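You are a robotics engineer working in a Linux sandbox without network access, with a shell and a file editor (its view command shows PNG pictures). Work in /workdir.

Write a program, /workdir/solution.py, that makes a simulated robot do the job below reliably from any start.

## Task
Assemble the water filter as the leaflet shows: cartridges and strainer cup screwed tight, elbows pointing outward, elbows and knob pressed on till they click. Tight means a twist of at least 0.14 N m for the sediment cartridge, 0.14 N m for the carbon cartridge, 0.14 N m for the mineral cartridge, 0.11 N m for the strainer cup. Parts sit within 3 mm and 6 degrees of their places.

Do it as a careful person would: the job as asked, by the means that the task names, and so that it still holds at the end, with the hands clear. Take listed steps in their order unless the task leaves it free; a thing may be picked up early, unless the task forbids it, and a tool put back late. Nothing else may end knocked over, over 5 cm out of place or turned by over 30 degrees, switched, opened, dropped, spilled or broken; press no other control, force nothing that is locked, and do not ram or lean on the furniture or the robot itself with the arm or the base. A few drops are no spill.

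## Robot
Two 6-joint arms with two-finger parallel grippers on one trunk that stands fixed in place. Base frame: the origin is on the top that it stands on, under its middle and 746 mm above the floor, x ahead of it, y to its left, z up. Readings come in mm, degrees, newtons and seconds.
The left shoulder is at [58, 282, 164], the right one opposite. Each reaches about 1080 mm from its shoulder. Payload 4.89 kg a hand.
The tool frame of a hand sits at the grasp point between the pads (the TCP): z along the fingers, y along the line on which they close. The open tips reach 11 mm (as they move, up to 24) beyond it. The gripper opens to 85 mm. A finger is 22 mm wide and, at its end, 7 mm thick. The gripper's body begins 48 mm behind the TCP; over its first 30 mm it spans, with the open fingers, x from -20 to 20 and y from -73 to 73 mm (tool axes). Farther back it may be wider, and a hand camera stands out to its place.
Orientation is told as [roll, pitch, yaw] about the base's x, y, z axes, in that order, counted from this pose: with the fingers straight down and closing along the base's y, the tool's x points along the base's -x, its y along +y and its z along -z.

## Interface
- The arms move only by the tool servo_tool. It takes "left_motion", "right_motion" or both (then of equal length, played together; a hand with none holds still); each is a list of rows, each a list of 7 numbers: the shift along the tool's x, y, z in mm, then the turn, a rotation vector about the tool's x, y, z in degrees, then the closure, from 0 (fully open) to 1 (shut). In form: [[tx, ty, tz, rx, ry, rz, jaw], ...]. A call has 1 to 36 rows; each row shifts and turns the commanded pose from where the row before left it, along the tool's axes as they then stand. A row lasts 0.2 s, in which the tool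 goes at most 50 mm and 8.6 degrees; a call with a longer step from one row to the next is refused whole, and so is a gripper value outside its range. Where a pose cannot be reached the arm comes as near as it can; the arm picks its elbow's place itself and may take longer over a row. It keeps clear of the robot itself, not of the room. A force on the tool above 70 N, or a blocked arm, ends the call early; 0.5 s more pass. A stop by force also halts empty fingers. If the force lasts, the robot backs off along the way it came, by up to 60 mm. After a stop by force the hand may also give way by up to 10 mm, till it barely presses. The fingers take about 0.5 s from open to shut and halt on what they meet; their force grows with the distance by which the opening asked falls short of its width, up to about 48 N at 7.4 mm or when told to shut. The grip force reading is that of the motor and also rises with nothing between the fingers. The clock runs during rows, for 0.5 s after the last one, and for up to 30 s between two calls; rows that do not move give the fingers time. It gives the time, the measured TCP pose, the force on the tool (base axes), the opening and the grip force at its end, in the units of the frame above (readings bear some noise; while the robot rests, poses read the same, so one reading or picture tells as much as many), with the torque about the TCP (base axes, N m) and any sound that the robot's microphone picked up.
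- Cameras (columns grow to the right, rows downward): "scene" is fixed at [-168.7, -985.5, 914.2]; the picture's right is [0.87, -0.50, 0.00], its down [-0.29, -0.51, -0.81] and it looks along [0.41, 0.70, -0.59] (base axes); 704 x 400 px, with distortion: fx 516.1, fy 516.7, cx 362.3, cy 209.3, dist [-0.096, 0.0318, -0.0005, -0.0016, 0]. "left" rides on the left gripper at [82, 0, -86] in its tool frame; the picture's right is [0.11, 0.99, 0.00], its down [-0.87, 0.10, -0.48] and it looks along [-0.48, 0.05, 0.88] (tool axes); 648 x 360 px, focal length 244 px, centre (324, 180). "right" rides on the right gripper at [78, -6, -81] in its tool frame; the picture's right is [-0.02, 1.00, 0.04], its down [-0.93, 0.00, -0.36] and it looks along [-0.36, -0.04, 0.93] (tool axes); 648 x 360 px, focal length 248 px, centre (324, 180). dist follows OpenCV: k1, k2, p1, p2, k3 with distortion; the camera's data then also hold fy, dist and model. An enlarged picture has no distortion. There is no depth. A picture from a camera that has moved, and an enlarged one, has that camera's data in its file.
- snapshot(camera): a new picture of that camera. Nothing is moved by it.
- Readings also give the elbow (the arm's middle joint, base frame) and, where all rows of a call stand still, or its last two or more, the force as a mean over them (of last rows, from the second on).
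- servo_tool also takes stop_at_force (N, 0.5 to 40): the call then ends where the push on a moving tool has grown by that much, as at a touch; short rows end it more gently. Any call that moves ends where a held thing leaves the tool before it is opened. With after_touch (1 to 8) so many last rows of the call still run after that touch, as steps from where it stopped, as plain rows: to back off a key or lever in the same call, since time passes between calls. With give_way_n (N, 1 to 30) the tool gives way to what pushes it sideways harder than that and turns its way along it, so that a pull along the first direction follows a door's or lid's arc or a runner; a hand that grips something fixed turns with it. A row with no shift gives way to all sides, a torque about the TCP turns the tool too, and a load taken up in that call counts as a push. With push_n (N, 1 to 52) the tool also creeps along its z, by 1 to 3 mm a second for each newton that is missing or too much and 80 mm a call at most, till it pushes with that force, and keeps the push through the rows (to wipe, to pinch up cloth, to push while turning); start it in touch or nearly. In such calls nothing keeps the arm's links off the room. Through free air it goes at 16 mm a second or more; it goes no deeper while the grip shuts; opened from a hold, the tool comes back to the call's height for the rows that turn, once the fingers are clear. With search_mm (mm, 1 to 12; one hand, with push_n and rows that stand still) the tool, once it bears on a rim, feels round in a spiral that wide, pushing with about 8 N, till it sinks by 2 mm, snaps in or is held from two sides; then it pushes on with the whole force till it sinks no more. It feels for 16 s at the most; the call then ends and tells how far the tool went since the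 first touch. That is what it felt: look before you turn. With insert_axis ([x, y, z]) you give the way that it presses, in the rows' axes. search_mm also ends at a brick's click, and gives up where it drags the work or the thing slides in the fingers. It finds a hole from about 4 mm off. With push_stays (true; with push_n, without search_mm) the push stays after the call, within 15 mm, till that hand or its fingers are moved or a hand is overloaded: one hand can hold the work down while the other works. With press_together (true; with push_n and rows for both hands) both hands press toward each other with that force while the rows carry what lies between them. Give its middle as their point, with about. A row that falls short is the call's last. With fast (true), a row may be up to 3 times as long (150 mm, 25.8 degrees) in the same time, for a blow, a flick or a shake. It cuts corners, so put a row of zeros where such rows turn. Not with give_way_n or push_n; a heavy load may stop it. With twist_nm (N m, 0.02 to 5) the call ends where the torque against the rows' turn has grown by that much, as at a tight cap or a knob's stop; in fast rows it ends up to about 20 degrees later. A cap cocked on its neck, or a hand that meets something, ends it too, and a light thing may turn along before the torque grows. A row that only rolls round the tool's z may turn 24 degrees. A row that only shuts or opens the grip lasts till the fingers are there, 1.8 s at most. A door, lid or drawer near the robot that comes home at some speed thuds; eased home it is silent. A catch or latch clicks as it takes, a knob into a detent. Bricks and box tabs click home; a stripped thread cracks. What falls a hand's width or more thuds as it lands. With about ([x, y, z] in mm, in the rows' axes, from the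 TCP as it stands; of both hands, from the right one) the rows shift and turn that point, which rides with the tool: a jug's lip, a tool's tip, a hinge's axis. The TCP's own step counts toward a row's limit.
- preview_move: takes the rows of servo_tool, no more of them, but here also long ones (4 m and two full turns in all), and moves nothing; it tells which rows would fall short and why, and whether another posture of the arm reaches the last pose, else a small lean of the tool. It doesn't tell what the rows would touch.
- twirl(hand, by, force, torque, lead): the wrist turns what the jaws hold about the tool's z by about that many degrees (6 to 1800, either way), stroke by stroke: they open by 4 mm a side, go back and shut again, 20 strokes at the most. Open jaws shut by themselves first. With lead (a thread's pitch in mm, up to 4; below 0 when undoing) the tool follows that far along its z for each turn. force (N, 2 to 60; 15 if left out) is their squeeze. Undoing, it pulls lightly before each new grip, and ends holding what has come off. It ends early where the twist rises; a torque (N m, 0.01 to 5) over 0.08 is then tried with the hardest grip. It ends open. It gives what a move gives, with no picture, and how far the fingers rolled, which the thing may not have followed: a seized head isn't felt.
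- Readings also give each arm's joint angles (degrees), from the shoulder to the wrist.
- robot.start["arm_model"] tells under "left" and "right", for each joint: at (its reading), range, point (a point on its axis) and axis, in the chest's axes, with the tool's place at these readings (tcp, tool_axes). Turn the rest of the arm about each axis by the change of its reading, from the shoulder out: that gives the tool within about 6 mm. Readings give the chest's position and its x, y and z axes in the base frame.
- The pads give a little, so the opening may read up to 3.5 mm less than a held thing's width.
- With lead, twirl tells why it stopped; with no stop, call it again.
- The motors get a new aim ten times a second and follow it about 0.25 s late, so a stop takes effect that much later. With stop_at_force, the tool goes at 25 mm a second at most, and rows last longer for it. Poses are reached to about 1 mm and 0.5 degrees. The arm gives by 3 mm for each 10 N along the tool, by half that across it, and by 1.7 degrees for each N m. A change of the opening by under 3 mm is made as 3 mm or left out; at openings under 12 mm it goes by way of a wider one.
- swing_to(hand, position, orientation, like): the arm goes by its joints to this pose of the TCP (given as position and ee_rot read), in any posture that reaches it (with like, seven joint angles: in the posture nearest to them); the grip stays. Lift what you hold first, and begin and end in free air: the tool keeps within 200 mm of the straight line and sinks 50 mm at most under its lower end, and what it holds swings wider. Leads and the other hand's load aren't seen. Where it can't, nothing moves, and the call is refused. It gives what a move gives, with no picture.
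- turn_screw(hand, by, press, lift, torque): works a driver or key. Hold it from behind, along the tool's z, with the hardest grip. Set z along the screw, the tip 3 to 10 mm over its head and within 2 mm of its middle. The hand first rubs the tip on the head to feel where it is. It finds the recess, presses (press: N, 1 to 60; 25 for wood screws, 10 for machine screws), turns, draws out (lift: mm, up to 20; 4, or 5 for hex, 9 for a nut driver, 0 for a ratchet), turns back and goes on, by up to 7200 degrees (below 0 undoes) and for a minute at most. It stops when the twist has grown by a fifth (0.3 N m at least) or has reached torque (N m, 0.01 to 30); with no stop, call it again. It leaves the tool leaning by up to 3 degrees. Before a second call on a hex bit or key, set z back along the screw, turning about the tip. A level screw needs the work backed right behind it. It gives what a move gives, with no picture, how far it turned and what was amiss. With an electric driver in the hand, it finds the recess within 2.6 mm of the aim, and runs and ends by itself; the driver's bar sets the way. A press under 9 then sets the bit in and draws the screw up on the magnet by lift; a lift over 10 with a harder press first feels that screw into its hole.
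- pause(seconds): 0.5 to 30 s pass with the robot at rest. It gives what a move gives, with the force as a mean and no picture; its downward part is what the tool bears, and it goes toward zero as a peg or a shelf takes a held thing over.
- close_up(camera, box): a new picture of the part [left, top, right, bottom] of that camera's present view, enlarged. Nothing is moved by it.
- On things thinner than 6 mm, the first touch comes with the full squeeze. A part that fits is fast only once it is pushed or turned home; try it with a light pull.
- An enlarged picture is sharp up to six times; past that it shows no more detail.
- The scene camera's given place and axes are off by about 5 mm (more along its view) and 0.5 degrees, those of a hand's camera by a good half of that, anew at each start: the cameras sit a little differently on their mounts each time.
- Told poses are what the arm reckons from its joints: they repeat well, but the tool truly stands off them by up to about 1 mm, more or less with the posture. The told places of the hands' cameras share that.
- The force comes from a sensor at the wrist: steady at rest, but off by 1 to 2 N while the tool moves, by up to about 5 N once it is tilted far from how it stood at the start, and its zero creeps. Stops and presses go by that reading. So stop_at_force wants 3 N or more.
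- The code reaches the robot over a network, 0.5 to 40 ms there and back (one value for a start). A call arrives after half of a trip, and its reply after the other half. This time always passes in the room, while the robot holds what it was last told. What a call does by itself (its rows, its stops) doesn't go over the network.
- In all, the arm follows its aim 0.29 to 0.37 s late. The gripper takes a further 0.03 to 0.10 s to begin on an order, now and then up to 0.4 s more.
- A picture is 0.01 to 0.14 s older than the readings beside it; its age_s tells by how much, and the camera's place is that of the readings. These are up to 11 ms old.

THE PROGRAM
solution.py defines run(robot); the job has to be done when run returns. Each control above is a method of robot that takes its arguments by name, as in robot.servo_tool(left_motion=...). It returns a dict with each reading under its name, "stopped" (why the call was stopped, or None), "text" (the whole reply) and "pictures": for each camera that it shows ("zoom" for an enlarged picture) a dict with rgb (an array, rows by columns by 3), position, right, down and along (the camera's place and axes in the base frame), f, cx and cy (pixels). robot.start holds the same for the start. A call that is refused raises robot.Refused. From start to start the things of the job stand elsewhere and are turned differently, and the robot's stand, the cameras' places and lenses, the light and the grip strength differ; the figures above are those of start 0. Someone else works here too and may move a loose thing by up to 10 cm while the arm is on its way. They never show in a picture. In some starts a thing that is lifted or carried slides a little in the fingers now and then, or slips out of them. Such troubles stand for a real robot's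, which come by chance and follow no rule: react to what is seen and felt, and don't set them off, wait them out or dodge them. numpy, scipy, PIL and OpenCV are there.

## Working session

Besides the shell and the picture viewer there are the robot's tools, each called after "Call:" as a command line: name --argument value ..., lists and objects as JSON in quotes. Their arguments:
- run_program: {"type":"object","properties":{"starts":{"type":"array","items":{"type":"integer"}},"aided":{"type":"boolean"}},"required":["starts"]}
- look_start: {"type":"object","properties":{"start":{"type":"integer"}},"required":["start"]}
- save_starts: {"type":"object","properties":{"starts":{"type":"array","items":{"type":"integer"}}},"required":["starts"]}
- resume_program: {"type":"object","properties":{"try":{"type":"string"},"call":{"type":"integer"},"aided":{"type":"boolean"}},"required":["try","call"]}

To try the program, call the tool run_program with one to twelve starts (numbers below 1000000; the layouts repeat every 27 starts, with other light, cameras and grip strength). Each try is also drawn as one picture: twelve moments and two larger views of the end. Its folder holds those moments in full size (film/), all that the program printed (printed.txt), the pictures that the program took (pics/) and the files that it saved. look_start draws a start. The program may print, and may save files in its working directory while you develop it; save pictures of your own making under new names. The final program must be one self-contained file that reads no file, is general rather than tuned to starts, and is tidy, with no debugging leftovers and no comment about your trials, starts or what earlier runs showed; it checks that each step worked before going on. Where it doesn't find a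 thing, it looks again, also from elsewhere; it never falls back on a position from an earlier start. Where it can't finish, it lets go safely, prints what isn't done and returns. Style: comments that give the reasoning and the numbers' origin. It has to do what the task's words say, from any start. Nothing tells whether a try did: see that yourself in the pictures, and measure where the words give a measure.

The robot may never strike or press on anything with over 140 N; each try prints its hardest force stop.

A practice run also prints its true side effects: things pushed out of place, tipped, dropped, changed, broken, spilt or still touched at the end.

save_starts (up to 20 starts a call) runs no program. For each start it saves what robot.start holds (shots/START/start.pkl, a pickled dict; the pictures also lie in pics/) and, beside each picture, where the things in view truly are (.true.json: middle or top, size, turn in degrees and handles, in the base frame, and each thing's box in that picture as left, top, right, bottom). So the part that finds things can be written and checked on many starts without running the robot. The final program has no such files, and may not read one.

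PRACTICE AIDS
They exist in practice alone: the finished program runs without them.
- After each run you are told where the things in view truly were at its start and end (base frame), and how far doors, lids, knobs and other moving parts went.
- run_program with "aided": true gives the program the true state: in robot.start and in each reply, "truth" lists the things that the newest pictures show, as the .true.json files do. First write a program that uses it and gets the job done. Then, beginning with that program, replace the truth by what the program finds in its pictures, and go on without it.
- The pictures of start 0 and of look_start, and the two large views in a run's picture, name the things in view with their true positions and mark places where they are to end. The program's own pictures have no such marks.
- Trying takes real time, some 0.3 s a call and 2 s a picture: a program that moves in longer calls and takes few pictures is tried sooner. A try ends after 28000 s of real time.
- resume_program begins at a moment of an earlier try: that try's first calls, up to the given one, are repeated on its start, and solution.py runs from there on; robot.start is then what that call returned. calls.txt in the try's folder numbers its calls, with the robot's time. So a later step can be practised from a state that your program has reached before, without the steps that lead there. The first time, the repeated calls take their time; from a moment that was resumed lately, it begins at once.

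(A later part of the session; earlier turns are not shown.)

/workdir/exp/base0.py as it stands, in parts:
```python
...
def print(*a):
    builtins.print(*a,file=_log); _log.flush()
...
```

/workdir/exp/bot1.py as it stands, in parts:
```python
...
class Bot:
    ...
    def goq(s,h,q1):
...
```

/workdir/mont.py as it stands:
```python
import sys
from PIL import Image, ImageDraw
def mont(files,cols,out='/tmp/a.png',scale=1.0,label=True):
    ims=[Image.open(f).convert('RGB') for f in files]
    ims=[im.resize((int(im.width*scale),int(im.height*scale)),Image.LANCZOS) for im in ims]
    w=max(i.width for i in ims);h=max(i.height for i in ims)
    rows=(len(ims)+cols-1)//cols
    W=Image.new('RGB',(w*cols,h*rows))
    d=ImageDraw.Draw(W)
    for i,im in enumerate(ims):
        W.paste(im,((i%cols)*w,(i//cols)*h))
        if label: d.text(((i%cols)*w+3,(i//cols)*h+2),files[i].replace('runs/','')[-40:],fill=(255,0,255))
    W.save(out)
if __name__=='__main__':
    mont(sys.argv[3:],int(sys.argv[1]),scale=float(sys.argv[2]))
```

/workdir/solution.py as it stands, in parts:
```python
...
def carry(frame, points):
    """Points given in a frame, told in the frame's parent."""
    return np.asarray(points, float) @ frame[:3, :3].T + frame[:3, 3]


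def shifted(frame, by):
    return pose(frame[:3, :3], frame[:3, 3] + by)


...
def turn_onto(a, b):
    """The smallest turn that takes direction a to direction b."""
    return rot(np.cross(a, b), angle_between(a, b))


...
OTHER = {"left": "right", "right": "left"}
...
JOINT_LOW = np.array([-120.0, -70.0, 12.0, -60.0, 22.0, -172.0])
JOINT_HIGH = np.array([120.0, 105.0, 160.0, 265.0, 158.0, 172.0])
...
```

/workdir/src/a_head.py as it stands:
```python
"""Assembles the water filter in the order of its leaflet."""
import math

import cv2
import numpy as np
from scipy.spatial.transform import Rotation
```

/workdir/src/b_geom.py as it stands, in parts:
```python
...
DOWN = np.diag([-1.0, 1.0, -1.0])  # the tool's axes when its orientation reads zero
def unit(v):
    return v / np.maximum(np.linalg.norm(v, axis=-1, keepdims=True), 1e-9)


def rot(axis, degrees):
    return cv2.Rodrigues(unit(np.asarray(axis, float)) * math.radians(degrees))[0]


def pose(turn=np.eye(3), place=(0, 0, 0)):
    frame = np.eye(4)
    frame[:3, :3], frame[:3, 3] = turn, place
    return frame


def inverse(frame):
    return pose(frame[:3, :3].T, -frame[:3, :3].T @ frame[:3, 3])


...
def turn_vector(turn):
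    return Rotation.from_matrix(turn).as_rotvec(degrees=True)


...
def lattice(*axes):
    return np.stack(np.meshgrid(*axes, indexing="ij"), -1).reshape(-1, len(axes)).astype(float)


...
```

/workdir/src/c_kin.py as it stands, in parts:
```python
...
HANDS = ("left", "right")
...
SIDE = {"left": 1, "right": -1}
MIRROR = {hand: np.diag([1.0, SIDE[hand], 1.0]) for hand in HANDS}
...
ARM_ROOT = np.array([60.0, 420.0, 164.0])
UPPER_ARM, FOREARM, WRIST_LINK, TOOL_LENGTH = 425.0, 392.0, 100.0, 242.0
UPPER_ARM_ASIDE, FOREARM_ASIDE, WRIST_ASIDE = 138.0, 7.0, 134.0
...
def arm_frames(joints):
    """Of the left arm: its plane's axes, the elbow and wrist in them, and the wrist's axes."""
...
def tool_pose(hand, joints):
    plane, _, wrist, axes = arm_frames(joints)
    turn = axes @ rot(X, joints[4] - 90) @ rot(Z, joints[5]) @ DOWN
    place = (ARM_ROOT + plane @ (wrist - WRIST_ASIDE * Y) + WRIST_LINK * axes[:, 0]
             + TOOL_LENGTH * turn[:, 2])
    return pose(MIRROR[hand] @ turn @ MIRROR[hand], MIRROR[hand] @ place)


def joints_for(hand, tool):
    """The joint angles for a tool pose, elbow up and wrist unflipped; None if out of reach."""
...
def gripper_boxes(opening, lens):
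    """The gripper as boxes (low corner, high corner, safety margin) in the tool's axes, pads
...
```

View /tmp/a.png

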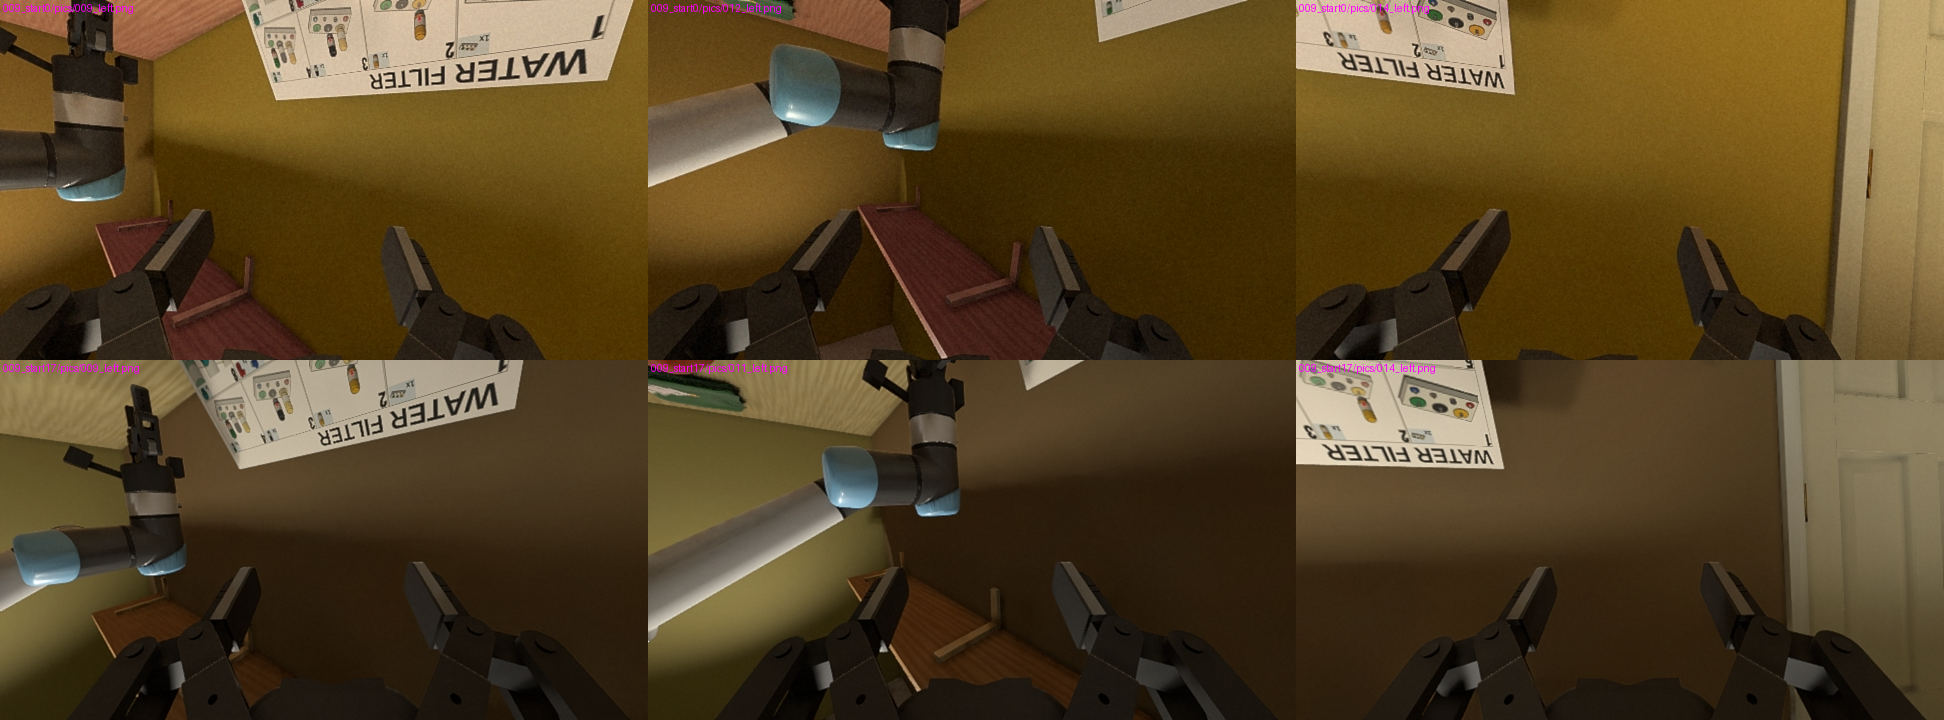

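```bash
cd /workdir; cat > tri.py <<'E'
import json,numpy as np
def ray(f,u,v):
    p=json.load(open(f));d=np.array(p['right'])*(u-p['cx'])/p['f']+np.array(p['down'])*(v-p['cy'])/p['f']+p['along'];return np.array(p['position']),d/np.linalg.norm(d)
def tri(*rs):
    A=sum(np.eye(3)-np.outer(d,d) for o,d in rs);b=sum((np.eye(3)-np.outer(d,d))@o for o,d in rs);return np.linalg.solve(A,b)
def onz(r,z): return r[0]+r[1]*(z-r[0][2])/r[1][2]
E
python3 - <<'E'
from tri import *
a='runs/009_start0/pics/009_left.json';b='runs/009_start0/pics/012_left.json'
for n,p,q in(('tip',(250,258),(369,243)),('corner',(247,290),(367,281)),('front',(175,323),(300,300)),('far',(96,226),(211,207))):
    P=tri(ray(a,*p),ray(b,*q));print(n,P.round())
for z in(780,800):
  print(z,onz(ray(b,298,358),z).round(),onz(ray(b,211,207),z).round(),onz(ray(a,310,350),z).round())
  b2='runs/009_start17/pics/011_left.json'
  print(' 17',onz(ray(b2,200,220),z).round(),onz(ray(b2,272,345),z).round(),onz(ray(b2,349,264),z-10).round(),onz(ray(b2,400,325),z).round())
E
cat > dev.py <<'E'
import pickle,glob,numpy as np,cv2,json
def load(d):
    D=pickle.load(open(d+'/meta.pkl','rb'));fs=sorted(glob.glob(d+'/pics/*_zoom.png'))
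    assert len(fs)==len(D['meta']),(len(fs),len(D['meta']))
    for m,f in zip(D['meta'],fs): m['rgb']=cv2.imread(f)[...,::-1].copy()
    return D
def ortho(ms,xr,yr,z,mmpp):
    xs=np.arange(xr[1],xr[0],-mmpp);ys=np.arange(yr[1],yr[0],-mmpp);out=np.zeros((len(xs),len(ys),3),'u1')
    P=np.stack([*np.meshgrid(xs,ys,indexing='ij'),np.full(out.shape[:2],z)],-1)
    for p in ms:
        q=(P-p['position'])@np.c_[p['right'],p['down'],p['along']]
        u=(p['cx']+p['f']*q[...,0]/q[...,2]-.5).astype('f4');v=(p['cy']+p['f']*q[...,1]/q[...,2]-.5).astype('f4')
        ok=(u>=0)&(v>=0)&(u<=647)&(v<=359); out[ok]=cv2.remap(p['rgb'],u,v,cv2.INTER_LINEAR)[ok]
    return out
def show(ims,cols,f='/tmp/a.png'):
    h=max(i.shape[0] for i in ims);w=max(i.shape[1] for i in ims);rows=-(-len(ims)//cols);W=np.zeros((rows*h,cols*w,3),'u1')
    for k,i in enumerate(ims): W[k//cols*h:k//cols*h+i.shape[0],k%cols*w:k%cols*w+i.shape[1]]=i if i.ndim==3 else i[...,None]
    cv2.imwrite(f,W[...,::-1])
E
python3 - <<'E'
from dev import *
ims=[]
for s in(1,17):
    D=load(f'runs/008_start{s}')
    for t in('over','scan1','scan2'):
        ims.append(ortho([m for m in D['meta'] if m['tag']==t and (t!='over' or m['hand']=='left')],(-50,800),(-550,550),0,1.75))
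show(ims,3)
E
```

```text
tip [ 754. -388.  686.]
corner [ 732. -362.  771.]
front [ 562. -407.  799.]
far [  557. -1226.   802.]
780 [ 470. -269.  780.] [  539. -1145.   780.] [ 716. -107.  780.]
 17 [  258. -1171.   780.] [ 343. -309.  780.] [ 598. -408.  770.] [ 557. -208.  780.]
800 [ 482. -285.  800.] [  555. -1212.   800.] [ 733. -119.  800.]
 17 [  257. -1240.   800.] [ 347. -328.  800.] [ 618. -434.  790.] [ 574. -220.  800.]
```

View /tmp/a.png

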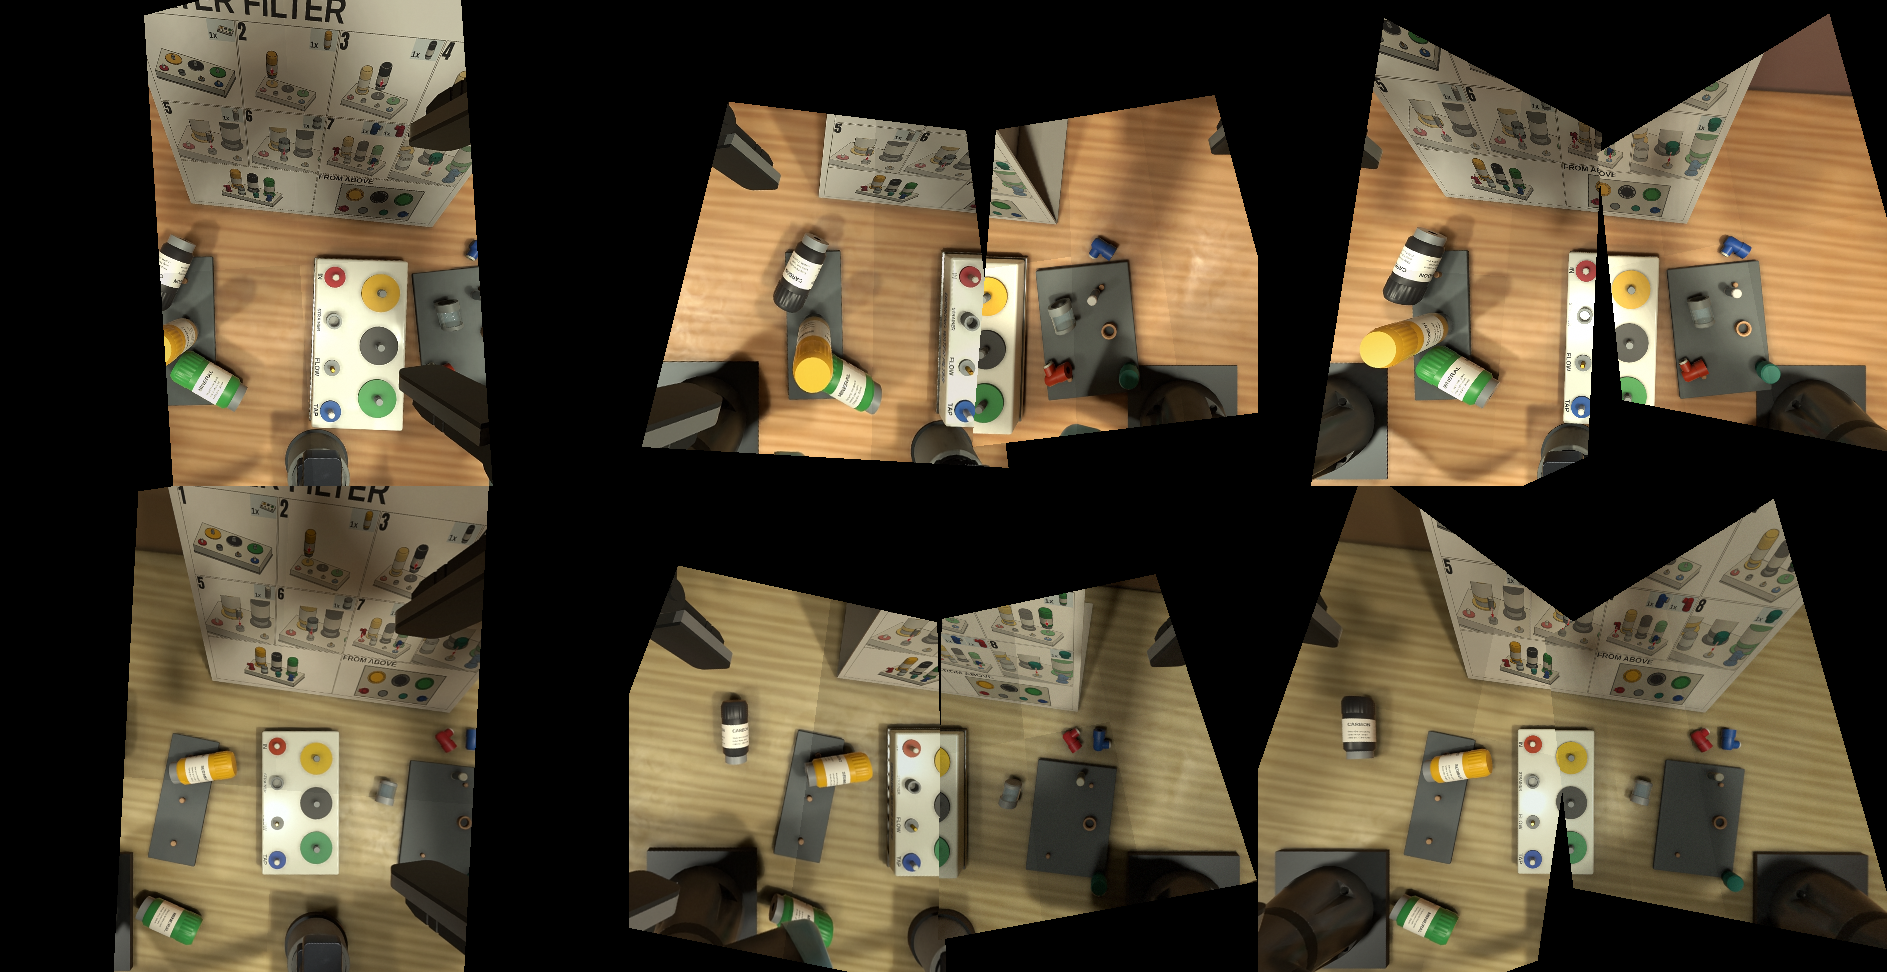

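```bash
cd /workdir
cat >> src/c_kin.py <<'E'

def gripper_points(opening, lens):
    """Rows of (x, y, z, radius) that cover the gripper; close-set on the fingers."""
    rows = []
    for low, high, margin in gripper_boxes(opening, lens):
        points = lattice(*(spaced(a, b, 12 if margin else 4.5) for a, b in zip(low, high)))
        points = points[np.any((points == low) | (points == high), axis=1)]
        rows.append(np.c_[points, np.full(len(points), margin)])
    rows.append([(0, 0, z, 41) for z in range(-118, -200, -16)])  # round body, 75 mm across
    return np.vstack(rows)


class Solid:
    """A box whose upright edges are rounded by `radius` and that is padded all round by `skin`.
    With no length and width it is a cylinder (radius) or a capsule (skin)."""

    def __init__(self, frame, half, radius=0.0, skin=0.0):
        self.frame, self.half, self.radius, self.skin = frame, np.array(half, float), radius, skin


def block(frame, low, high):
    return Solid(frame @ pose(place=np.add(low, high) / 2), np.subtract(high, low) / 2)


def drum(frame, radius, low, high):
    return Solid(frame @ pose(place=(low + high) / 2 * Z), (high - low) / 2 * Z, radius=radius)


def rod(a, b, radius):
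    along = unit(b - a)
    across = unit(np.cross(along, [0.3, 0.5, 0.7]))
    frame = pose(np.c_[across, np.cross(along, across), along], (a + b) / 2)
    return Solid(frame, np.linalg.norm(b - a) / 2 * Z, skin=radius)


class Obstacles:
    """Many solids, packed so that distances to all of them come from one array operation."""

    def __init__(self, solids):
        self.axes = np.array([s.frame[:3, :3] for s in solids], np.float32)
        self.origin = np.array([s.frame[:3, 3] @ s.frame[:3, :3] for s in solids], np.float32)
        self.half = np.array([s.half for s in solids], np.float32)
        self.radius = np.array([s.radius for s in solids], np.float32)
        self.skin = np.array([s.skin for s in solids], np.float32)

    def distances(self, points, which=slice(None)):
        """Signed distance of each solid (rows) to each point (columns)."""
        local = np.asarray(points, np.float32) @ self.axes[which] - self.origin[which, None]
        over = np.abs(local) - self.half[which, None]
        flat = corner_distance(over[..., 0], over[..., 1]) - self.radius[which, None]
        return corner_distance(flat, over[..., 2]) - self.skin[which, None]

    def gap(self, balls, enough=30.0):
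        """The least room between these balls (x, y, z, radius) and the solids, up to `enough`."""
        middle = balls[:, :3].mean(axis=0)
        extent = (np.linalg.norm(balls[:, :3] - middle, axis=1) + balls[:, 3]).max()
        near = self.distances(middle[None])[:, 0] < extent + enough
        if not near.any():
            return enough
        return min(enough, float((self.distances(balls[:, :3], near) - balls[:, 3]).min()))


def corner_distance(a, b):
    return np.sqrt(np.maximum(a, 0) ** 2 + np.maximum(b, 0) ** 2) + np.minimum(np.maximum(a, b), 0)


def arm_links(hand, joints):
    """The links as (end, end, radius): shoulder, upper arm, elbow, forearm, three of the wrist."""
    plane, elbow, wrist, axes = arm_frames(joints)

    def at(point, aside):
        return ARM_ROOT + plane @ (point - aside * Y)

    centre = at(wrist, WRIST_ASIDE) + WRIST_LINK * axes[:, 0]
    along = -(axes @ rot(X, joints[4] - 90))[:, 2]
    links = [(ARM_ROOT, at(0 * X, 160), 64),
             (at(0 * X, UPPER_ARM_ASIDE), at(elbow, UPPER_ARM_ASIDE), 54),
             (at(elbow, 160), at(elbow, FOREARM_ASIDE), 62),
             (at(elbow, FOREARM_ASIDE), at(wrist, FOREARM_ASIDE), 42),
             (at(wrist, -15), at(wrist, WRIST_ASIDE), 44),
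             (at(wrist, WRIST_ASIDE) - 20 * axes[:, 0], centre, 44),
             (centre - 32 * along, centre + 50 * along, 44)]
    return [(MIRROR[hand] @ a, MIRROR[hand] @ b, radius) for a, b, radius in links]


def link_balls(links):
    return np.vstack([np.c_[points, np.full(len(points), radius)]
                      for points, radius in ((spaced(a, b, 30), r) for a, b, r in links)])

E
cat > exp/e1.py <<'E'
def run(robot):
    global LOG; LOG=open('log.txt','w'); t0=time.time()
    b=Bot(robot)
    for h in HANDS:
        T=b.T(h);T[2,3]=max(T[2,3],330); b.goq(h,joints_for(h,T))
        b.goq(h,joints_for(h,pose(DOWN,[340,SIDE[h]*290,330])))
    b.goq('right',np.array([0,-45,105,60,150,0.]))
    h='left'
    b.goq(h,joints_for(h,pose(DOWN,[340,100,300])))
    rng=np.random.default_rng(0);out=[];q0=joints_for(h,b.T(h))
    while len(out)<900:
        p=[rng.uniform(-20,300),rng.uniform(-400,450),rng.uniform(20,300)]
        a=rng.uniform(0,360);R=rot(rot(Z,a)@X,rng.choice([0,rng.uniform(0,70)]))@rot(Z,rng.uniform(0,360))@DOWN
        q1=joints_for(h,pose(R,p))
        if q1 is None: continue
        ts=1-np.linspace(1,0,37)**2
        P=[tool_pose(h,q0+(q1-q0)*t) for t in ts]
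        rows=[[*d[:3,3],*turn_vector(d[:3,:3]),0] for d in [inverse(a)@c for a,c in zip(P,P[1:])]]
        r=robot.preview_move(left_motion=np.array(rows).tolist()); out.append((q0,q1,r['text']))
    pickle.dump((out,b.q('right'),b.mount),open('prev.pkl','wb'))
    print(time.time()-t0,file=LOG)
    for p,R in (([130,130,170],rot(Z,60)@rot(Y,75)@DOWN),([170,0,200],rot(Y,65)@DOWN)):
        b.goq(h,joints_for(h,pose(R,p))); robot.snapshot(camera=h)
    LOG.close()
E
cat src/a_head.py src/b_geom.py src/c_kin.py exp/bot1.py exp/e1.py > solution.py; python3 -c "
from solution import *
print(tool_pose('right',[0,-45,105,60,150,0.]).round(1))
for p,R in (([130,130,170],rot(Z,60)@rot(Y,75)@DOWN),([170,0,200],rot(Y,65)@DOWN),([130,90,190],rot(Z,45)@rot(Y,65)@DOWN)): print(joints_for('left',pose(R,p)))"
```

```text
[[-1.000e+00  0.000e+00  0.000e+00  1.990e+02]
 [ 0.000e+00  5.000e-01 -9.000e-01 -4.956e+02]
 [ 0.000e+00 -9.000e-01 -5.000e-01  5.395e+02]
 [ 0.000e+00  0.000e+00  0.000e+00  1.000e+00]]
[-15.38339707 -29.85150168 151.62063588  52.39682429  47.2791519
  14.32589741]
[ 37.35887946  16.33443677 101.5474831   58.28040459  56.6362397
  17.88155448]
[  9.81102787 -21.26697149 140.267136    67.97910197  42.21017263
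  30.93613066]
```

Call:
run_program --starts '[3]' --aided true

```text
start 3: the program ran to its end; ended at 35 s after 910 calls; force stops 0; side effects: none; picture: runs/010_start3/film.png
truly, at the start (base frame, mm): filter manifold middle [290.0, 2.0, 20.0], turned 81.0 degrees; mesh strainer middle [276.0, -278.0, 20.0], turned 119.0 degrees; sediment cartridge middle [174.0, 224.0, 28.0], turned 76.0 degrees; carbon cartridge middle [274.0, 297.0, 28.0], turned 103.0 degrees; mineral cartridge middle [390.0, 217.0, 28.0], turned 179.0 degrees; strainer cup middle [223.0, -161.0, 21.0], turned -17.0 degrees; red elbow middle [280.0, -225.0, 14.0], turned -125.0 degrees; blue elbow middle [357.0, -281.0, 6.0], turned 16.0 degrees; flow knob middle [136.0, -278.0, 17.0], turned 165.0 degrees; water filter leaflet middle [539.0, 48.0, 128.0], turned -97.0 degrees; cartridge board middle [284.0, 251.0, 4.0], turned -89.0 degrees
truly, at the end (base frame, mm): filter manifold middle [290.0, 2.0, 20.0], turned 81.0 degrees; mesh strainer middle [276.0, -278.0, 20.0], turned 119.0 degrees; sediment cartridge middle [174.0, 224.0, 28.0], turned 76.0 degrees; carbon cartridge middle [274.0, 297.0, 28.0], turned 103.0 degrees; mineral cartridge middle [390.0, 217.0, 28.0], turned 179.0 degrees; strainer cup middle [223.0, -161.0, 21.0], turned -17.0 degrees; red elbow middle [280.0, -225.0, 14.0], turned -125.0 degrees; blue elbow middle [357.0, -281.0, 6.0], turned 16.0 degrees; flow knob middle [136.0, -278.0, 17.0], turned 165.0 degrees; fittings board middle [217.0, -222.0, 4.0], turned -97.0 degrees; cartridge board middle [284.0, 251.0, 4.0], turned -89.0 degrees; water filter leaflet middle [539.0, 48.0, 128.0], turned -97.0 degrees
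```

```bash
cd /workdir; d=$(ls -d runs/* | tail -1); cat $d/log.txt; python3 mont.py 2 1.4 $(ls $d/pics/*left.png | grep -v 000_); ls $d/pics; python3 - <<E
from solution import *
import re,collections
out,qr,mount=pickle.load(open('$d/prev.pkl','rb'))
print(collections.Counter(re.sub(r'.*\(row \d+: ([^;]*);.*',r'\1',t) for _,_,t in out))
print([t for _,_,t in out if 'short' in t][:2])
E
```

```text
left err 0.3 [ 0.   0.  -0.  -0.1 -0.   0. ] None
left err 0.2 [-0.1  0.  -0.  -0.  -0.1 -0.1] None
right err 0.0 [-0.   0.  -0.1 -0.1  0.   0.1] None
right err 0.8 [ 0.1  0.1 -0.  -0.   0.   0.1] None
right err 0.8 [-0.2 -0.1  0.   0.2  0.  -0.3] None
left err 0.6 [-0.   0.1  0.1  0.  -0.1 -0.1] None
97.33547449111938
left err 45.1 [ 13.1   4.8 -12.6  12.2  12.    5.3] None
left err 0.4 [ 0.  -0.  -0.   0.   0.1 -0.3] None
000_left.json
000_left.png
000_right.json
000_right.png
000_scene.json
000_scene.png
913_left.json
913_left.png
916_left.json
916_left.png
Counter({'every row is in reach': 630, 'the arm would meet the other arm': 184, "the arm would meet the robot's body": 86})
['left hand would fall short: row 20, 21, 22, 23, 24, 25, 26, 27, 28, 29, 30, 31, 32, 33, 34, 35, 36 (row 20: the arm would meet the other arm; short by 6.0 mm and 2.0 degrees; no clear posture reaches the last pose from here)', "left hand would fall short: row 16, 17, 18, 19, 20, 21, 22, 23, 24, 25, 26, 27, 28, 29, 30, 31, 32, 33, 34, 35, 36 (row 16: the arm would meet the robot's body; short by 4.0 mm and 1.0 degrees; no clear posture reaches the last pose from here)"]
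```

View /tmp/a.png

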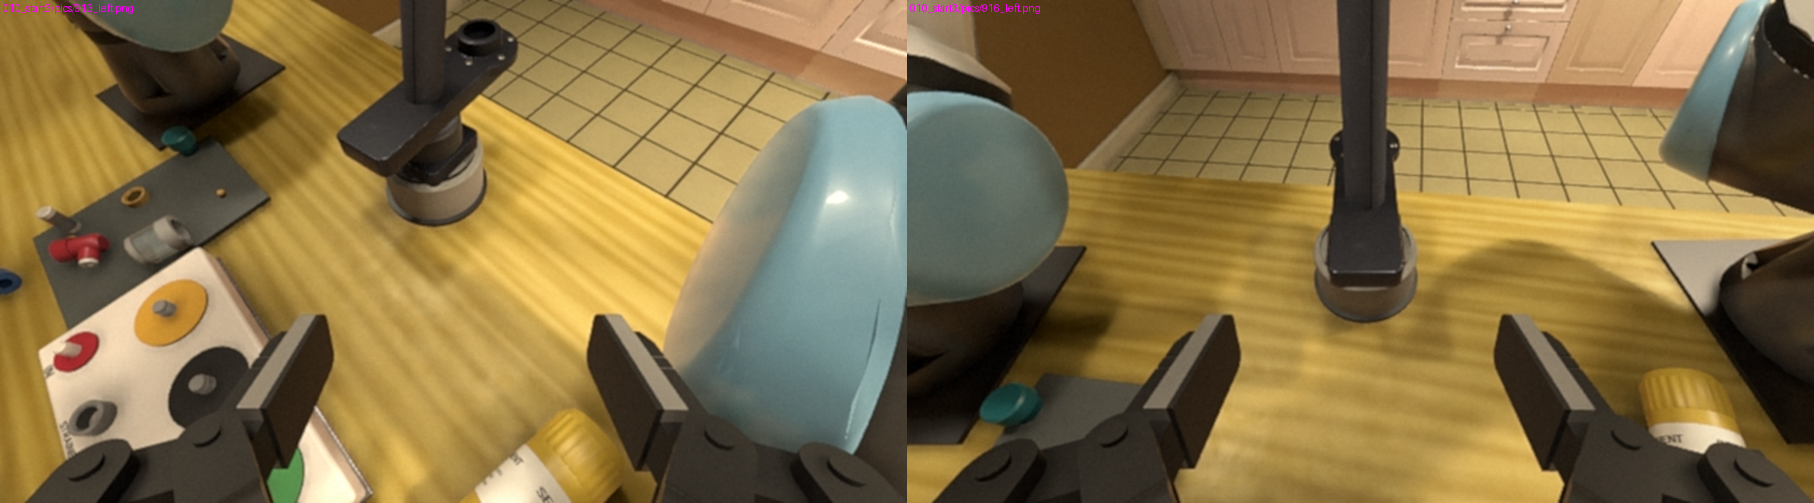

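```bash
cd /workdir; python3 - <<'E'
from tri import *
a='runs/010_start3/pics/913_left.json';b='runs/010_start3/pics/916_left.json'
A=lambda u,v:ray(a,u/1.4,v/1.4);B=lambda u,v:ray(b,(u-907)/1.4,v/1.4)
for n,p,q in(('fr top',(339,136),(1329,271)),('fl top',(381,158),(1402,271)),('fl bot',(383,174),(1401,284)),('pole foot',(420,103),(1363,209))):
    print(n,tri(A(*p),B(*q)).round())
print('foot',onz(B(1365,321),-5).round(),onz(B(1315,285),-5).round(),onz(B(1417,285),-5).round(),'plate',onz(B(1087,247),0).round(),onz(B(960,443),0).round(),onz(B(1652,243),0).round(),onz(A(96,96),0).round(),onz(A(167,146),0).round(), 'table edge',onz(B(1200,178),-5).round())
from solution import *
import re
out,qr,mount=pickle.load(open('runs/010_start3/prev.pkl','rb'))
I=pose()
def body(h): return [drum(pose(place=[60,420*SIDE[h],0]),64,0,230),drum(pose(place=[60,420*SIDE[h],0]),78,0,40)]
pole=Obstacles([drum(I,50,0,60),drum(I,40,0,120),block(I,(-110,-27,105),(80,27,135)),rod(np.array([0,0,120.]),np.array([-280,0,820.]),25)])
gr=gripper_points(85,mount['right'][:3,3]);Tr=tool_pose('right',qr)
other=Obstacles(body('right')+[rod(*l) for l in arm_links('right',qr)]+[block(Tr,l,h) for l,h,m in gripper_boxes(85,mount['right'][:3,3])]+[drum(Tr,40,-200,-96)])
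g=gripper_points(85,mount['left'][:3,3])
def gaps(q):
    L=arm_links('left',q);T=tool_pose('left',q);G=np.c_[carry(T,g[:,:3]),g[:,3]];W=link_balls(L[4:]);F=link_balls(L[1:4])
    own=Obstacles(body('left')+[rod(*l) for l in L[:2]])
    return [pole.gap(G,99),pole.gap(np.vstack([W,F]),99),other.gap(G,99),other.gap(np.vstack([W,F]),99),own.gap(G,99),own.gap(W,99),Obstacles([rod(*L[3])]).gap(G,99)]
names='poleG poleW othG othW ownG ownW foreG'.split();res={n:[] for n in names};ok=[]
ts=1-np.linspace(1,0,37)**2
for q0,q1,t in out:
    m=re.search(r'\(row (\d+):.*short by ([\d.]+) mm',t)
    if m:
        G=gaps(q0+(q1-q0)*ts[int(m[1])]);i=int(np.argmin(G));res[names[i]].append(round(G[i]+float(m[2])*0))
    else: ok.append(gaps(q1))
for i,n in enumerate(names): print(n,'fail top',sorted(res[n])[::-1][:14],'ok low',np.sort(np.array(ok)[:,i])[:8].round())
E
```

```text
fr top [ 69. -29. 106.]
fl top [ 72.  21. 111.]
fl bot [75. 21. 98.]
pole foot [  1.  -5. 100.]
foot [50. -6. -5.] [  7. -59.  -5.] [ 9. 50. -5.] plate [ -47. -331.    0.] [ 157. -331.    0.] [-39. 316.   0.] [ 158. -539.    0.] [ 149. -335.    0.] table edge [-175. -237.   -5.]
poleG fail top [29, 7, 0, -3, -6, -6, -6, -8, -8, -9, -9, -10, -10, -11] ok low [-25. -24. -19. -17. -16. -16. -15. -14.]
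poleW fail top [25, 18, 14, 11, 11, 10, 5, 1, 0, -2, -4, -8, -8, -8] ok low [-33. -31.  -8.   4.   6.  10.  12.  15.]
othG fail top [23, 22, 22, 21, 21, 21, 20, 20, 18, 18, 18, 17, 16, 16] ok low [-8. -6. -4. -4. -2. -1. -1.  0.]
othW fail top [12, 6, 3, 0, -1, -3, -5, -8, -9, -12, -13, -17, -18, -18] ok low [-4. -2. -0.  0.  4.  7.  7.  9.]
ownG fail top [19, 19, 16, 15, 14, 12, 12, 12, 12, 11, 11, 11, 11, 10] ok low [-24.  -5.  -4.  -1.   3.   4.   4.   9.]
ownW fail top [] ok low [15. 16. 18. 20. 23. 25. 27. 27.]
foreG fail top [17, 3] ok low [ 4. 20. 21. 24. 34. 34. 36. 37.]
```

```bash
cd /workdir; cat > src/d_room.py <<'E'

# ---------------------------------------------------------------------------
# Keeping clear: what one arm must not meet, and ways round it
# ---------------------------------------------------------------------------

SELF_MARGIN = 22.0  # preview_move reports a shortfall from about this near to the other links
CEILING = 765.0  # a shelf hangs on the wall from about 780 mm up
FAR = 3000.0


def resting_joints(swivel=0.0):
    """Folded back over its own foot with the hand turned outward, an arm leaves the table free."""
    return np.array([swivel, -45.0, 105.0, 60.0, 150.0, 0.0])


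def robot_stand():
    """The fixed parts of the robot: the arms' feet on their plates, and the mast between them."""
    here = pose()
    solids = [drum(here, 64, -20, 60), drum(here, 50, 0, 110),
              block(here, (-120, -38, 85), (85, 38, 122)),
              rod(110 * Z, np.array([-220.0, 0, 820]), 42)]
    for hand in HANDS:
        foot = pose(place=MIRROR[hand] @ ARM_ROOT * [1, 1, 0])
        solids += [drum(foot, 64 + SELF_MARGIN, 0, 250), drum(foot, 78 + SELF_MARGIN, 0, 50),
                   block(foot, (-100, -100, -20), (100, 100, 2))]
    return solids


class Room:
    """What stands round one arm: the things on the table, the robot and the other arm."""

    def __init__(self, hand, things, lenses, other_joints):
        self.hand, self.lens, self.other_joints = hand, lenses[hand], other_joints
        other = OTHER[hand]
        tool = tool_pose(other, other_joints)
        solids = [rod(a, b, radius + SELF_MARGIN) for a, b, radius in arm_links(other, other_joints)]
        for solid in [drum(tool, 40, -200, -96)] + [
                block(tool, low, high) for low, high, _ in gripper_boxes(85, lenses[other])]:
            solid.skin = SELF_MARGIN
            solids.append(solid)
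        solids.append(block(pose(), (250, -FAR, CEILING), (FAR, FAR, FAR)))
        self.obstacles = Obstacles(things + solids + robot_stand())
        self.grippers = {}

    def gripper(self, opening):
        key = round(opening * 2) / 2
        if key not in self.grippers:
            self.grippers[key] = gripper_points(key, self.lens)
        return self.grippers[key]

    def gap(self, joints, opening, load=None):
        """The least room left round arm, gripper and load (balls in the tool's axes)."""
        if joints is None:
            return -FAR
        links, tool = arm_links(self.hand, joints), tool_pose(self.hand, joints)
        gap = self.obstacles.gap(link_balls(links[3:]))
        if gap < -SELF_MARGIN:
            return gap
        gripper = self.gripper(opening)
        own_arm = Obstacles([rod(a, b, radius + SELF_MARGIN - 4) for a, b, radius in links[:4]])
        fingers = gripper[:, 3] == 0
        for group in (gripper[fingers], gripper[~fingers], load):
            if group is not None:
                balls = np.c_[carry(tool, group[:, :3]), group[:, 3]]
                gap = min(gap, self.obstacles.gap(balls, max(gap, 0)), own_arm.gap(balls, 30))
        return gap

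    def gap_at(self, tool, opening, load=None):
        return self.gap(joints_for(self.hand, tool), opening, load)

    def leg_is_clear(self, start, goal, opening, load):
        """Whether turning the joints evenly from start to goal keeps 12 mm of room, which covers
        the corners that the arm cuts. Near an end that has less, that end's room has to do."""
        ends = [tool_pose(self.hand, joints) for joints in (start, goal)]
        length = (np.linalg.norm(ends[1][:3, 3] - ends[0][:3, 3])
                  + 2.5 * np.abs(goal - start).max())  # a degree moves the camera about 2.5 mm
        first, last = (min(self.gap(joints, opening, load), 12) - 1 for joints in (start, goal))
        shares = spaced(0, 1, 18 / max(length, 1))[1:-1]
        return all(self.gap(start + share * (goal - start), opening, load)
                   >= min(12, first + 0.05 * share * length, last + 0.05 * (1 - share) * length)
                   for share in np.r_[shares[::4], np.delete(shares, np.s_[::4])])

    def route(self, start, goal, opening, load=None):
        """Joint waypoints from start to goal, as low as the things in between allow; or None."""
        def raised(joints, height):
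            tool = tool_pose(self.hand, joints)
            above = joints_for(self.hand, shifted(tool, max(height - tool[2, 3], 0) * Z))
            return joints if above is None else above

        def is_clear(way):
            free = min(self.gap(way[0], opening, load), self.gap(way[-1], opening, load), 8) - 0.5
            return (all(self.gap(joints, opening, load) >= free for joints in way[1:-1])
                    and all(self.leg_is_clear(a, b, opening, load) for a, b in zip(way, way[1:])))

        def ways():
            lowest = min(tool_pose(self.hand, joints)[2, 3] for joints in (start, goal))
            yield [start, goal]
            for height in np.arange(lowest + 40, 420, 40):
                yield [start, raised(start, height), raised(goal, height), goal]
            # Last, a detour by a third waypoint, drawn ever farther from the direct way.
            dice = np.random.default_rng(0)
            for spread in np.linspace(8, 40, 150):
                height = dice.uniform(lowest, 400)
                a, b = raised(start, height), raised(goal, height)
                between = a + dice.uniform(0, 1, 6) * (b - a) + dice.normal(0, spread, 6)
                if joints_for(self.hand, tool_pose(self.hand, between)) is not None:
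                    yield [start, a, np.clip(between, JOINT_LOW, JOINT_HIGH), b, goal]

        return next(filter(is_clear, ways()), None)

E
cat > src/e_arms.py <<'E'

# ---------------------------------------------------------------------------
# Driving the arms
# ---------------------------------------------------------------------------

FULL_OPENING = 85.0
ROWS_PER_CALL = 36


class Setback(Exception):
    """A step did not work out; the caller gets clear, looks again and retries."""


class Arms:
    """The robot's controls and its latest readings."""

    def __init__(self, robot):
        self.robot = robot
        self.readings = dict(robot.start)
        self.asked_opening = {hand: min(self.opening(hand), FULL_OPENING) for hand in HANDS}

    def call(self, control, **arguments):
        try:
            reply = getattr(self.robot, control)(**arguments)
        except self.robot.Refused as refusal:
            raise Setback(f"{control} was refused: {refusal}") from refusal
        self.readings.update(reply)
        return reply

    def tool(self, hand):
        turn = Rotation.from_euler("xyz", self.readings[f"{hand}_ee_rot"], degrees=True)
        return pose(turn.as_matrix() @ DOWN, self.readings[f"{hand}_position"])

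    def joints(self, hand):
        """Reckoned from the pose where that works, since the angles read to 0.1 degree only."""
        joints = joints_for(hand, self.tool(hand))
        return np.delete(self.readings[f"{hand}_joint angles"], 2) if joints is None else joints

    def opening(self, hand):
        return self.readings[f"{hand}_gripper_width"]

    def force(self, hand):
        return np.array(self.readings[f"{hand}_contact_force"])

    def torque(self, hand):
        return np.array(self.readings[f"{hand}_torque"])

    def rows(self, hand, poses):
        jaw = float(np.clip(1 - self.asked_opening[hand] / FULL_OPENING, 0, 1))
        steps = [inverse(a) @ b for a, b in zip(poses, poses[1:])]
        return [np.r_[step[:3, 3], turn_vector(step[:3, :3]), jaw].tolist() for step in steps]

    def follow(self, hand, poses, still=2, **options):
        """Goes through the poses, the first being the present one. Rows are steps from the pose
        last commanded, so a few still rows let the arm settle till its reading equals that."""
        rows = self.rows(hand, list(poses) + [poses[-1]] * still)
        for first in range(0, len(rows), ROWS_PER_CALL):
            motion = {f"{hand}_motion": rows[first:first + ROWS_PER_CALL]}
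            reply = self.call("servo_tool", **motion, **options)
            if reply["stopped"]:
                break
        return reply

    def line(self, hand, goal, step=20.0, turn=6.0, **options):
        """Straight to a pose, by at most `step` mm and `turn` degrees a row."""
        return self.follow(hand, straight(self.tool(hand), goal, step, turn), **options)

    def shift(self, hand, by, step=20.0, **options):
        return self.line(hand, shifted(self.tool(hand), by), step, **options)

    def jaws(self, hand, opening):
        self.asked_opening[hand] = min(opening, FULL_OPENING)
        return self.follow(hand, [self.tool(hand)])

    def reaches(self, hand, poses):
        """Whether the robot itself holds these poses, taken in turn from here, to be in reach."""
        picks = np.unique(np.linspace(0, len(poses) - 1, ROWS_PER_CALL).round().astype(int))
        rows = self.rows(hand, [self.tool(hand)] + [poses[i] for i in picks])
        return "fall short" not in self.call("preview_move", **{f"{hand}_motion": rows})["text"]


def straight(start, goal, step, turn):
    shift = goal[:3, 3] - start[:3, 3]
    spin = turn_vector(goal[:3, :3] @ start[:3, :3].T)
    count = max(1, math.ceil(max(np.linalg.norm(shift) / step, np.linalg.norm(spin) / turn)))
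    return [pose(rot(spin, share * np.linalg.norm(spin)) @ start[:3, :3],
                 start[:3, 3] + share * shift) for share in np.linspace(0, 1, count + 1)]


def poses_along(hand, way, step=42.0, turn=8.0):
    """Tool poses a row apart along joint waypoints. The first and last row of each leg are
    halved, so that the arm neither jerks its load nor cuts the corner."""
    poses = [tool_pose(hand, way[0])]
    for start, goal in zip(way, way[1:]):
        shares = np.linspace(0, 1, 61)
        fine = [tool_pose(hand, start + share * (goal - start)) for share in shares]
        steps = [inverse(a) @ b for a, b in zip(fine, fine[1:])]
        used = np.cumsum([0] + [max(np.linalg.norm(s[:3, 3]) / step,
                                    np.linalg.norm(turn_vector(s[:3, :3])) / turn) for s in steps])
        if used[-1] > 1e-3:
            marks = spaced(0, used[-1], 1)
            marks = np.unique(np.r_[marks[1:], marks[1] / 2, used[-1] - marks[1] / 2])
            poses += [tool_pose(hand, start + share * (goal - start))
                      for share in np.interp(marks, used, shares)]
    return poses

E
cat > exp/collect.py <<'E'
import pickle,time
class Bot(Arms):
    def __init__(s,robot):
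        Arms.__init__(s,robot);s.meta=[];r=s.readings
        s.mount={h:inverse(s.tool(h))@s.camT(r['pictures'][h]) for h in HANDS}; s.f={h:r['pictures'][h]['f'] for h in HANDS}
    def camT(s,p): return pose(np.c_[p['right'],p['down'],p['along']],p['position'])
    def room(s,h):
        things=[block(pose(),(-FAR,-FAR,-FAR),(FAR,FAR,135)),block(pose(),(590,-FAR,-FAR),(FAR,FAR,FAR)),block(pose(),(490,-330,0),(FAR,440,200)),block(pose(),(530,-330,0),(FAR,440,275))]
        return Room(h,things,{k:s.mount[k][:3,3] for k in HANDS},s.joints(OTHER[h]))
    def goq(s,h,q1):
        t=time.time();way=s.room(h).route(s.joints(h),q1,85);t=time.time()-t
        if way is None: print('no route',h,q1,file=LOG);return False
        P=poses_along(h,way)
        if len(P)>1 and not s.reaches(h,P): print('preview',h,q1,file=LOG);return False
        r=s.follow(h,P,still=3)
        print(h,'err',round(np.linalg.norm(s.tool(h)[:3,3]-P[-1][:3,3]),1),len(way),round(t,2),r['stopped'],file=LOG);return True
    def view(s,h,eye,target,yaw):
        d=unit(np.array(target,float)-eye); M=s.mount[h]
        ray=M[:3,:3]@unit(np.array([0,-.21,1]));room=s.room(h)
        for back in(0,30,60):
          for dy in (0,15,-15,30,-30,60,-60):
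            R=rot(Z,yaw+dy)@DOWN; R=turn_onto(R@ray,d)@R
            q=joints_for(h,pose(R,eye+d*back-R@M[:3,3]))
            if room.gap(q,85)>5 and s.goq(h,q):
                if dy or back: print('  alt',dy,back,file=LOG)
                return
        print('no view',h,eye,file=LOG)
    def shoot(s,h,pts,mmpp,tag):
        C=s.tool(h)@s.mount[h]; q=carry(inverse(C),pts); uv=q[:,:2]/q[:,2:]*s.f[h]+[324,180]
        lo=np.maximum(uv.min(0),0);hi=np.minimum(uv.max(0),[648,360])
        zoom=np.clip(q[:,2].mean()/s.f[h]/mmpp,1,6)
        n=np.ceil((hi-lo)/(np.array([648,360])/zoom)).astype(int); sz=(hi-lo)/n
        for i in range(n[0]):
            for j in range(n[1]):
                a=lo+sz*[i,j]; box=[*np.maximum(a-1,0),*np.minimum(a+sz+1,[648,360])]
                p=s.robot.close_up(camera=h,box=[float(x) for x in box])['pictures']['zoom']
                s.meta.append(dict({k:v for k,v in p.items() if k!='rgb'},tag=tag,hand=h,tool=s.tool(h),q=s.joints(h),qo=s.joints(OTHER[h]),w=s.opening(h),box=box,pts=np.array(pts)))
def run(robot):
    global LOG; LOG=open('log.txt','w'); t0=time.time()
    b=Bot(robot); truth={t['name']:t for t in robot.start['truth']}
    for h in HANDS:
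        T=b.tool(h);T[2,3]=max(T[2,3],330); b.line(h,T,still=0); T[0,3]=400; T[1,3]=SIDE[h]*max(250,abs(T[1,3])); b.line(h,T,40)
    b.goq('right',resting_joints())
    m=np.array(truth['filter manifold']['centre']);m[2]=0
    for h in HANDS:
        sg=SIDE[h]
        if h=='left':
            b.view(h,np.array([290,40,450.]),[300,40,0],0)
            b.shoot(h,lattice([60,560],[-260,340],[0]),1.2,'over')
            truth.update({t['name']:t for t in robot.snapshot(camera=h)['truth']})
            b.view(h,np.array([290,40,420.]),[520,40,60],0)
            b.shoot(h,np.r_[lattice([400],[-330,430],[0]),lattice([600],[-330,430],[260])],9,'leaf')
        M=pose(rot(Z,truth['filter manifold']['yaw']),m); mp=carry(M,lattice([-145,145],[-80,80],[30]))
        for k,(e,yaw) in enumerate([([0,0,300],-90),([0,150,300],-20),([-110,0,300],10),([60,0,330],90)]):
            b.view(h,m+MIRROR[h]@np.array(e,float),m+30*Z,yaw*sg); b.shoot(h,mp,9,'cal%d'%k)
        c=np.array([300,m[1]+sg*225,0]); reg=c+lattice([-290,270] if sg>0 else [-200,260],[-200,200],[0])
        for k,(e,yaw) in enumerate([([40,-210,420],80),([170,30,420],80),([10,0,450],80)]):
            b.view(h,c+MIRROR[h]@np.array(e,float),c,yaw*sg); b.shoot(h,reg,1.0 if sg>0 else 0.6,'scan%d'%k); b.shoot(h,mp,9,'cal%d'%(k+4))
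            truth.update({t['name']:t for t in robot.snapshot(camera=h)['truth']})
        if h=='left': b.goq(h,resting_joints())
    pickle.dump(dict(meta=b.meta,truth=truth,mount=b.mount),open('meta.pkl','wb'))
    print('real',time.time()-t0,file=LOG);LOG.close()
E
cat src/[a-e]_*.py exp/collect.py > solution.py
```

```text
(no output)
```

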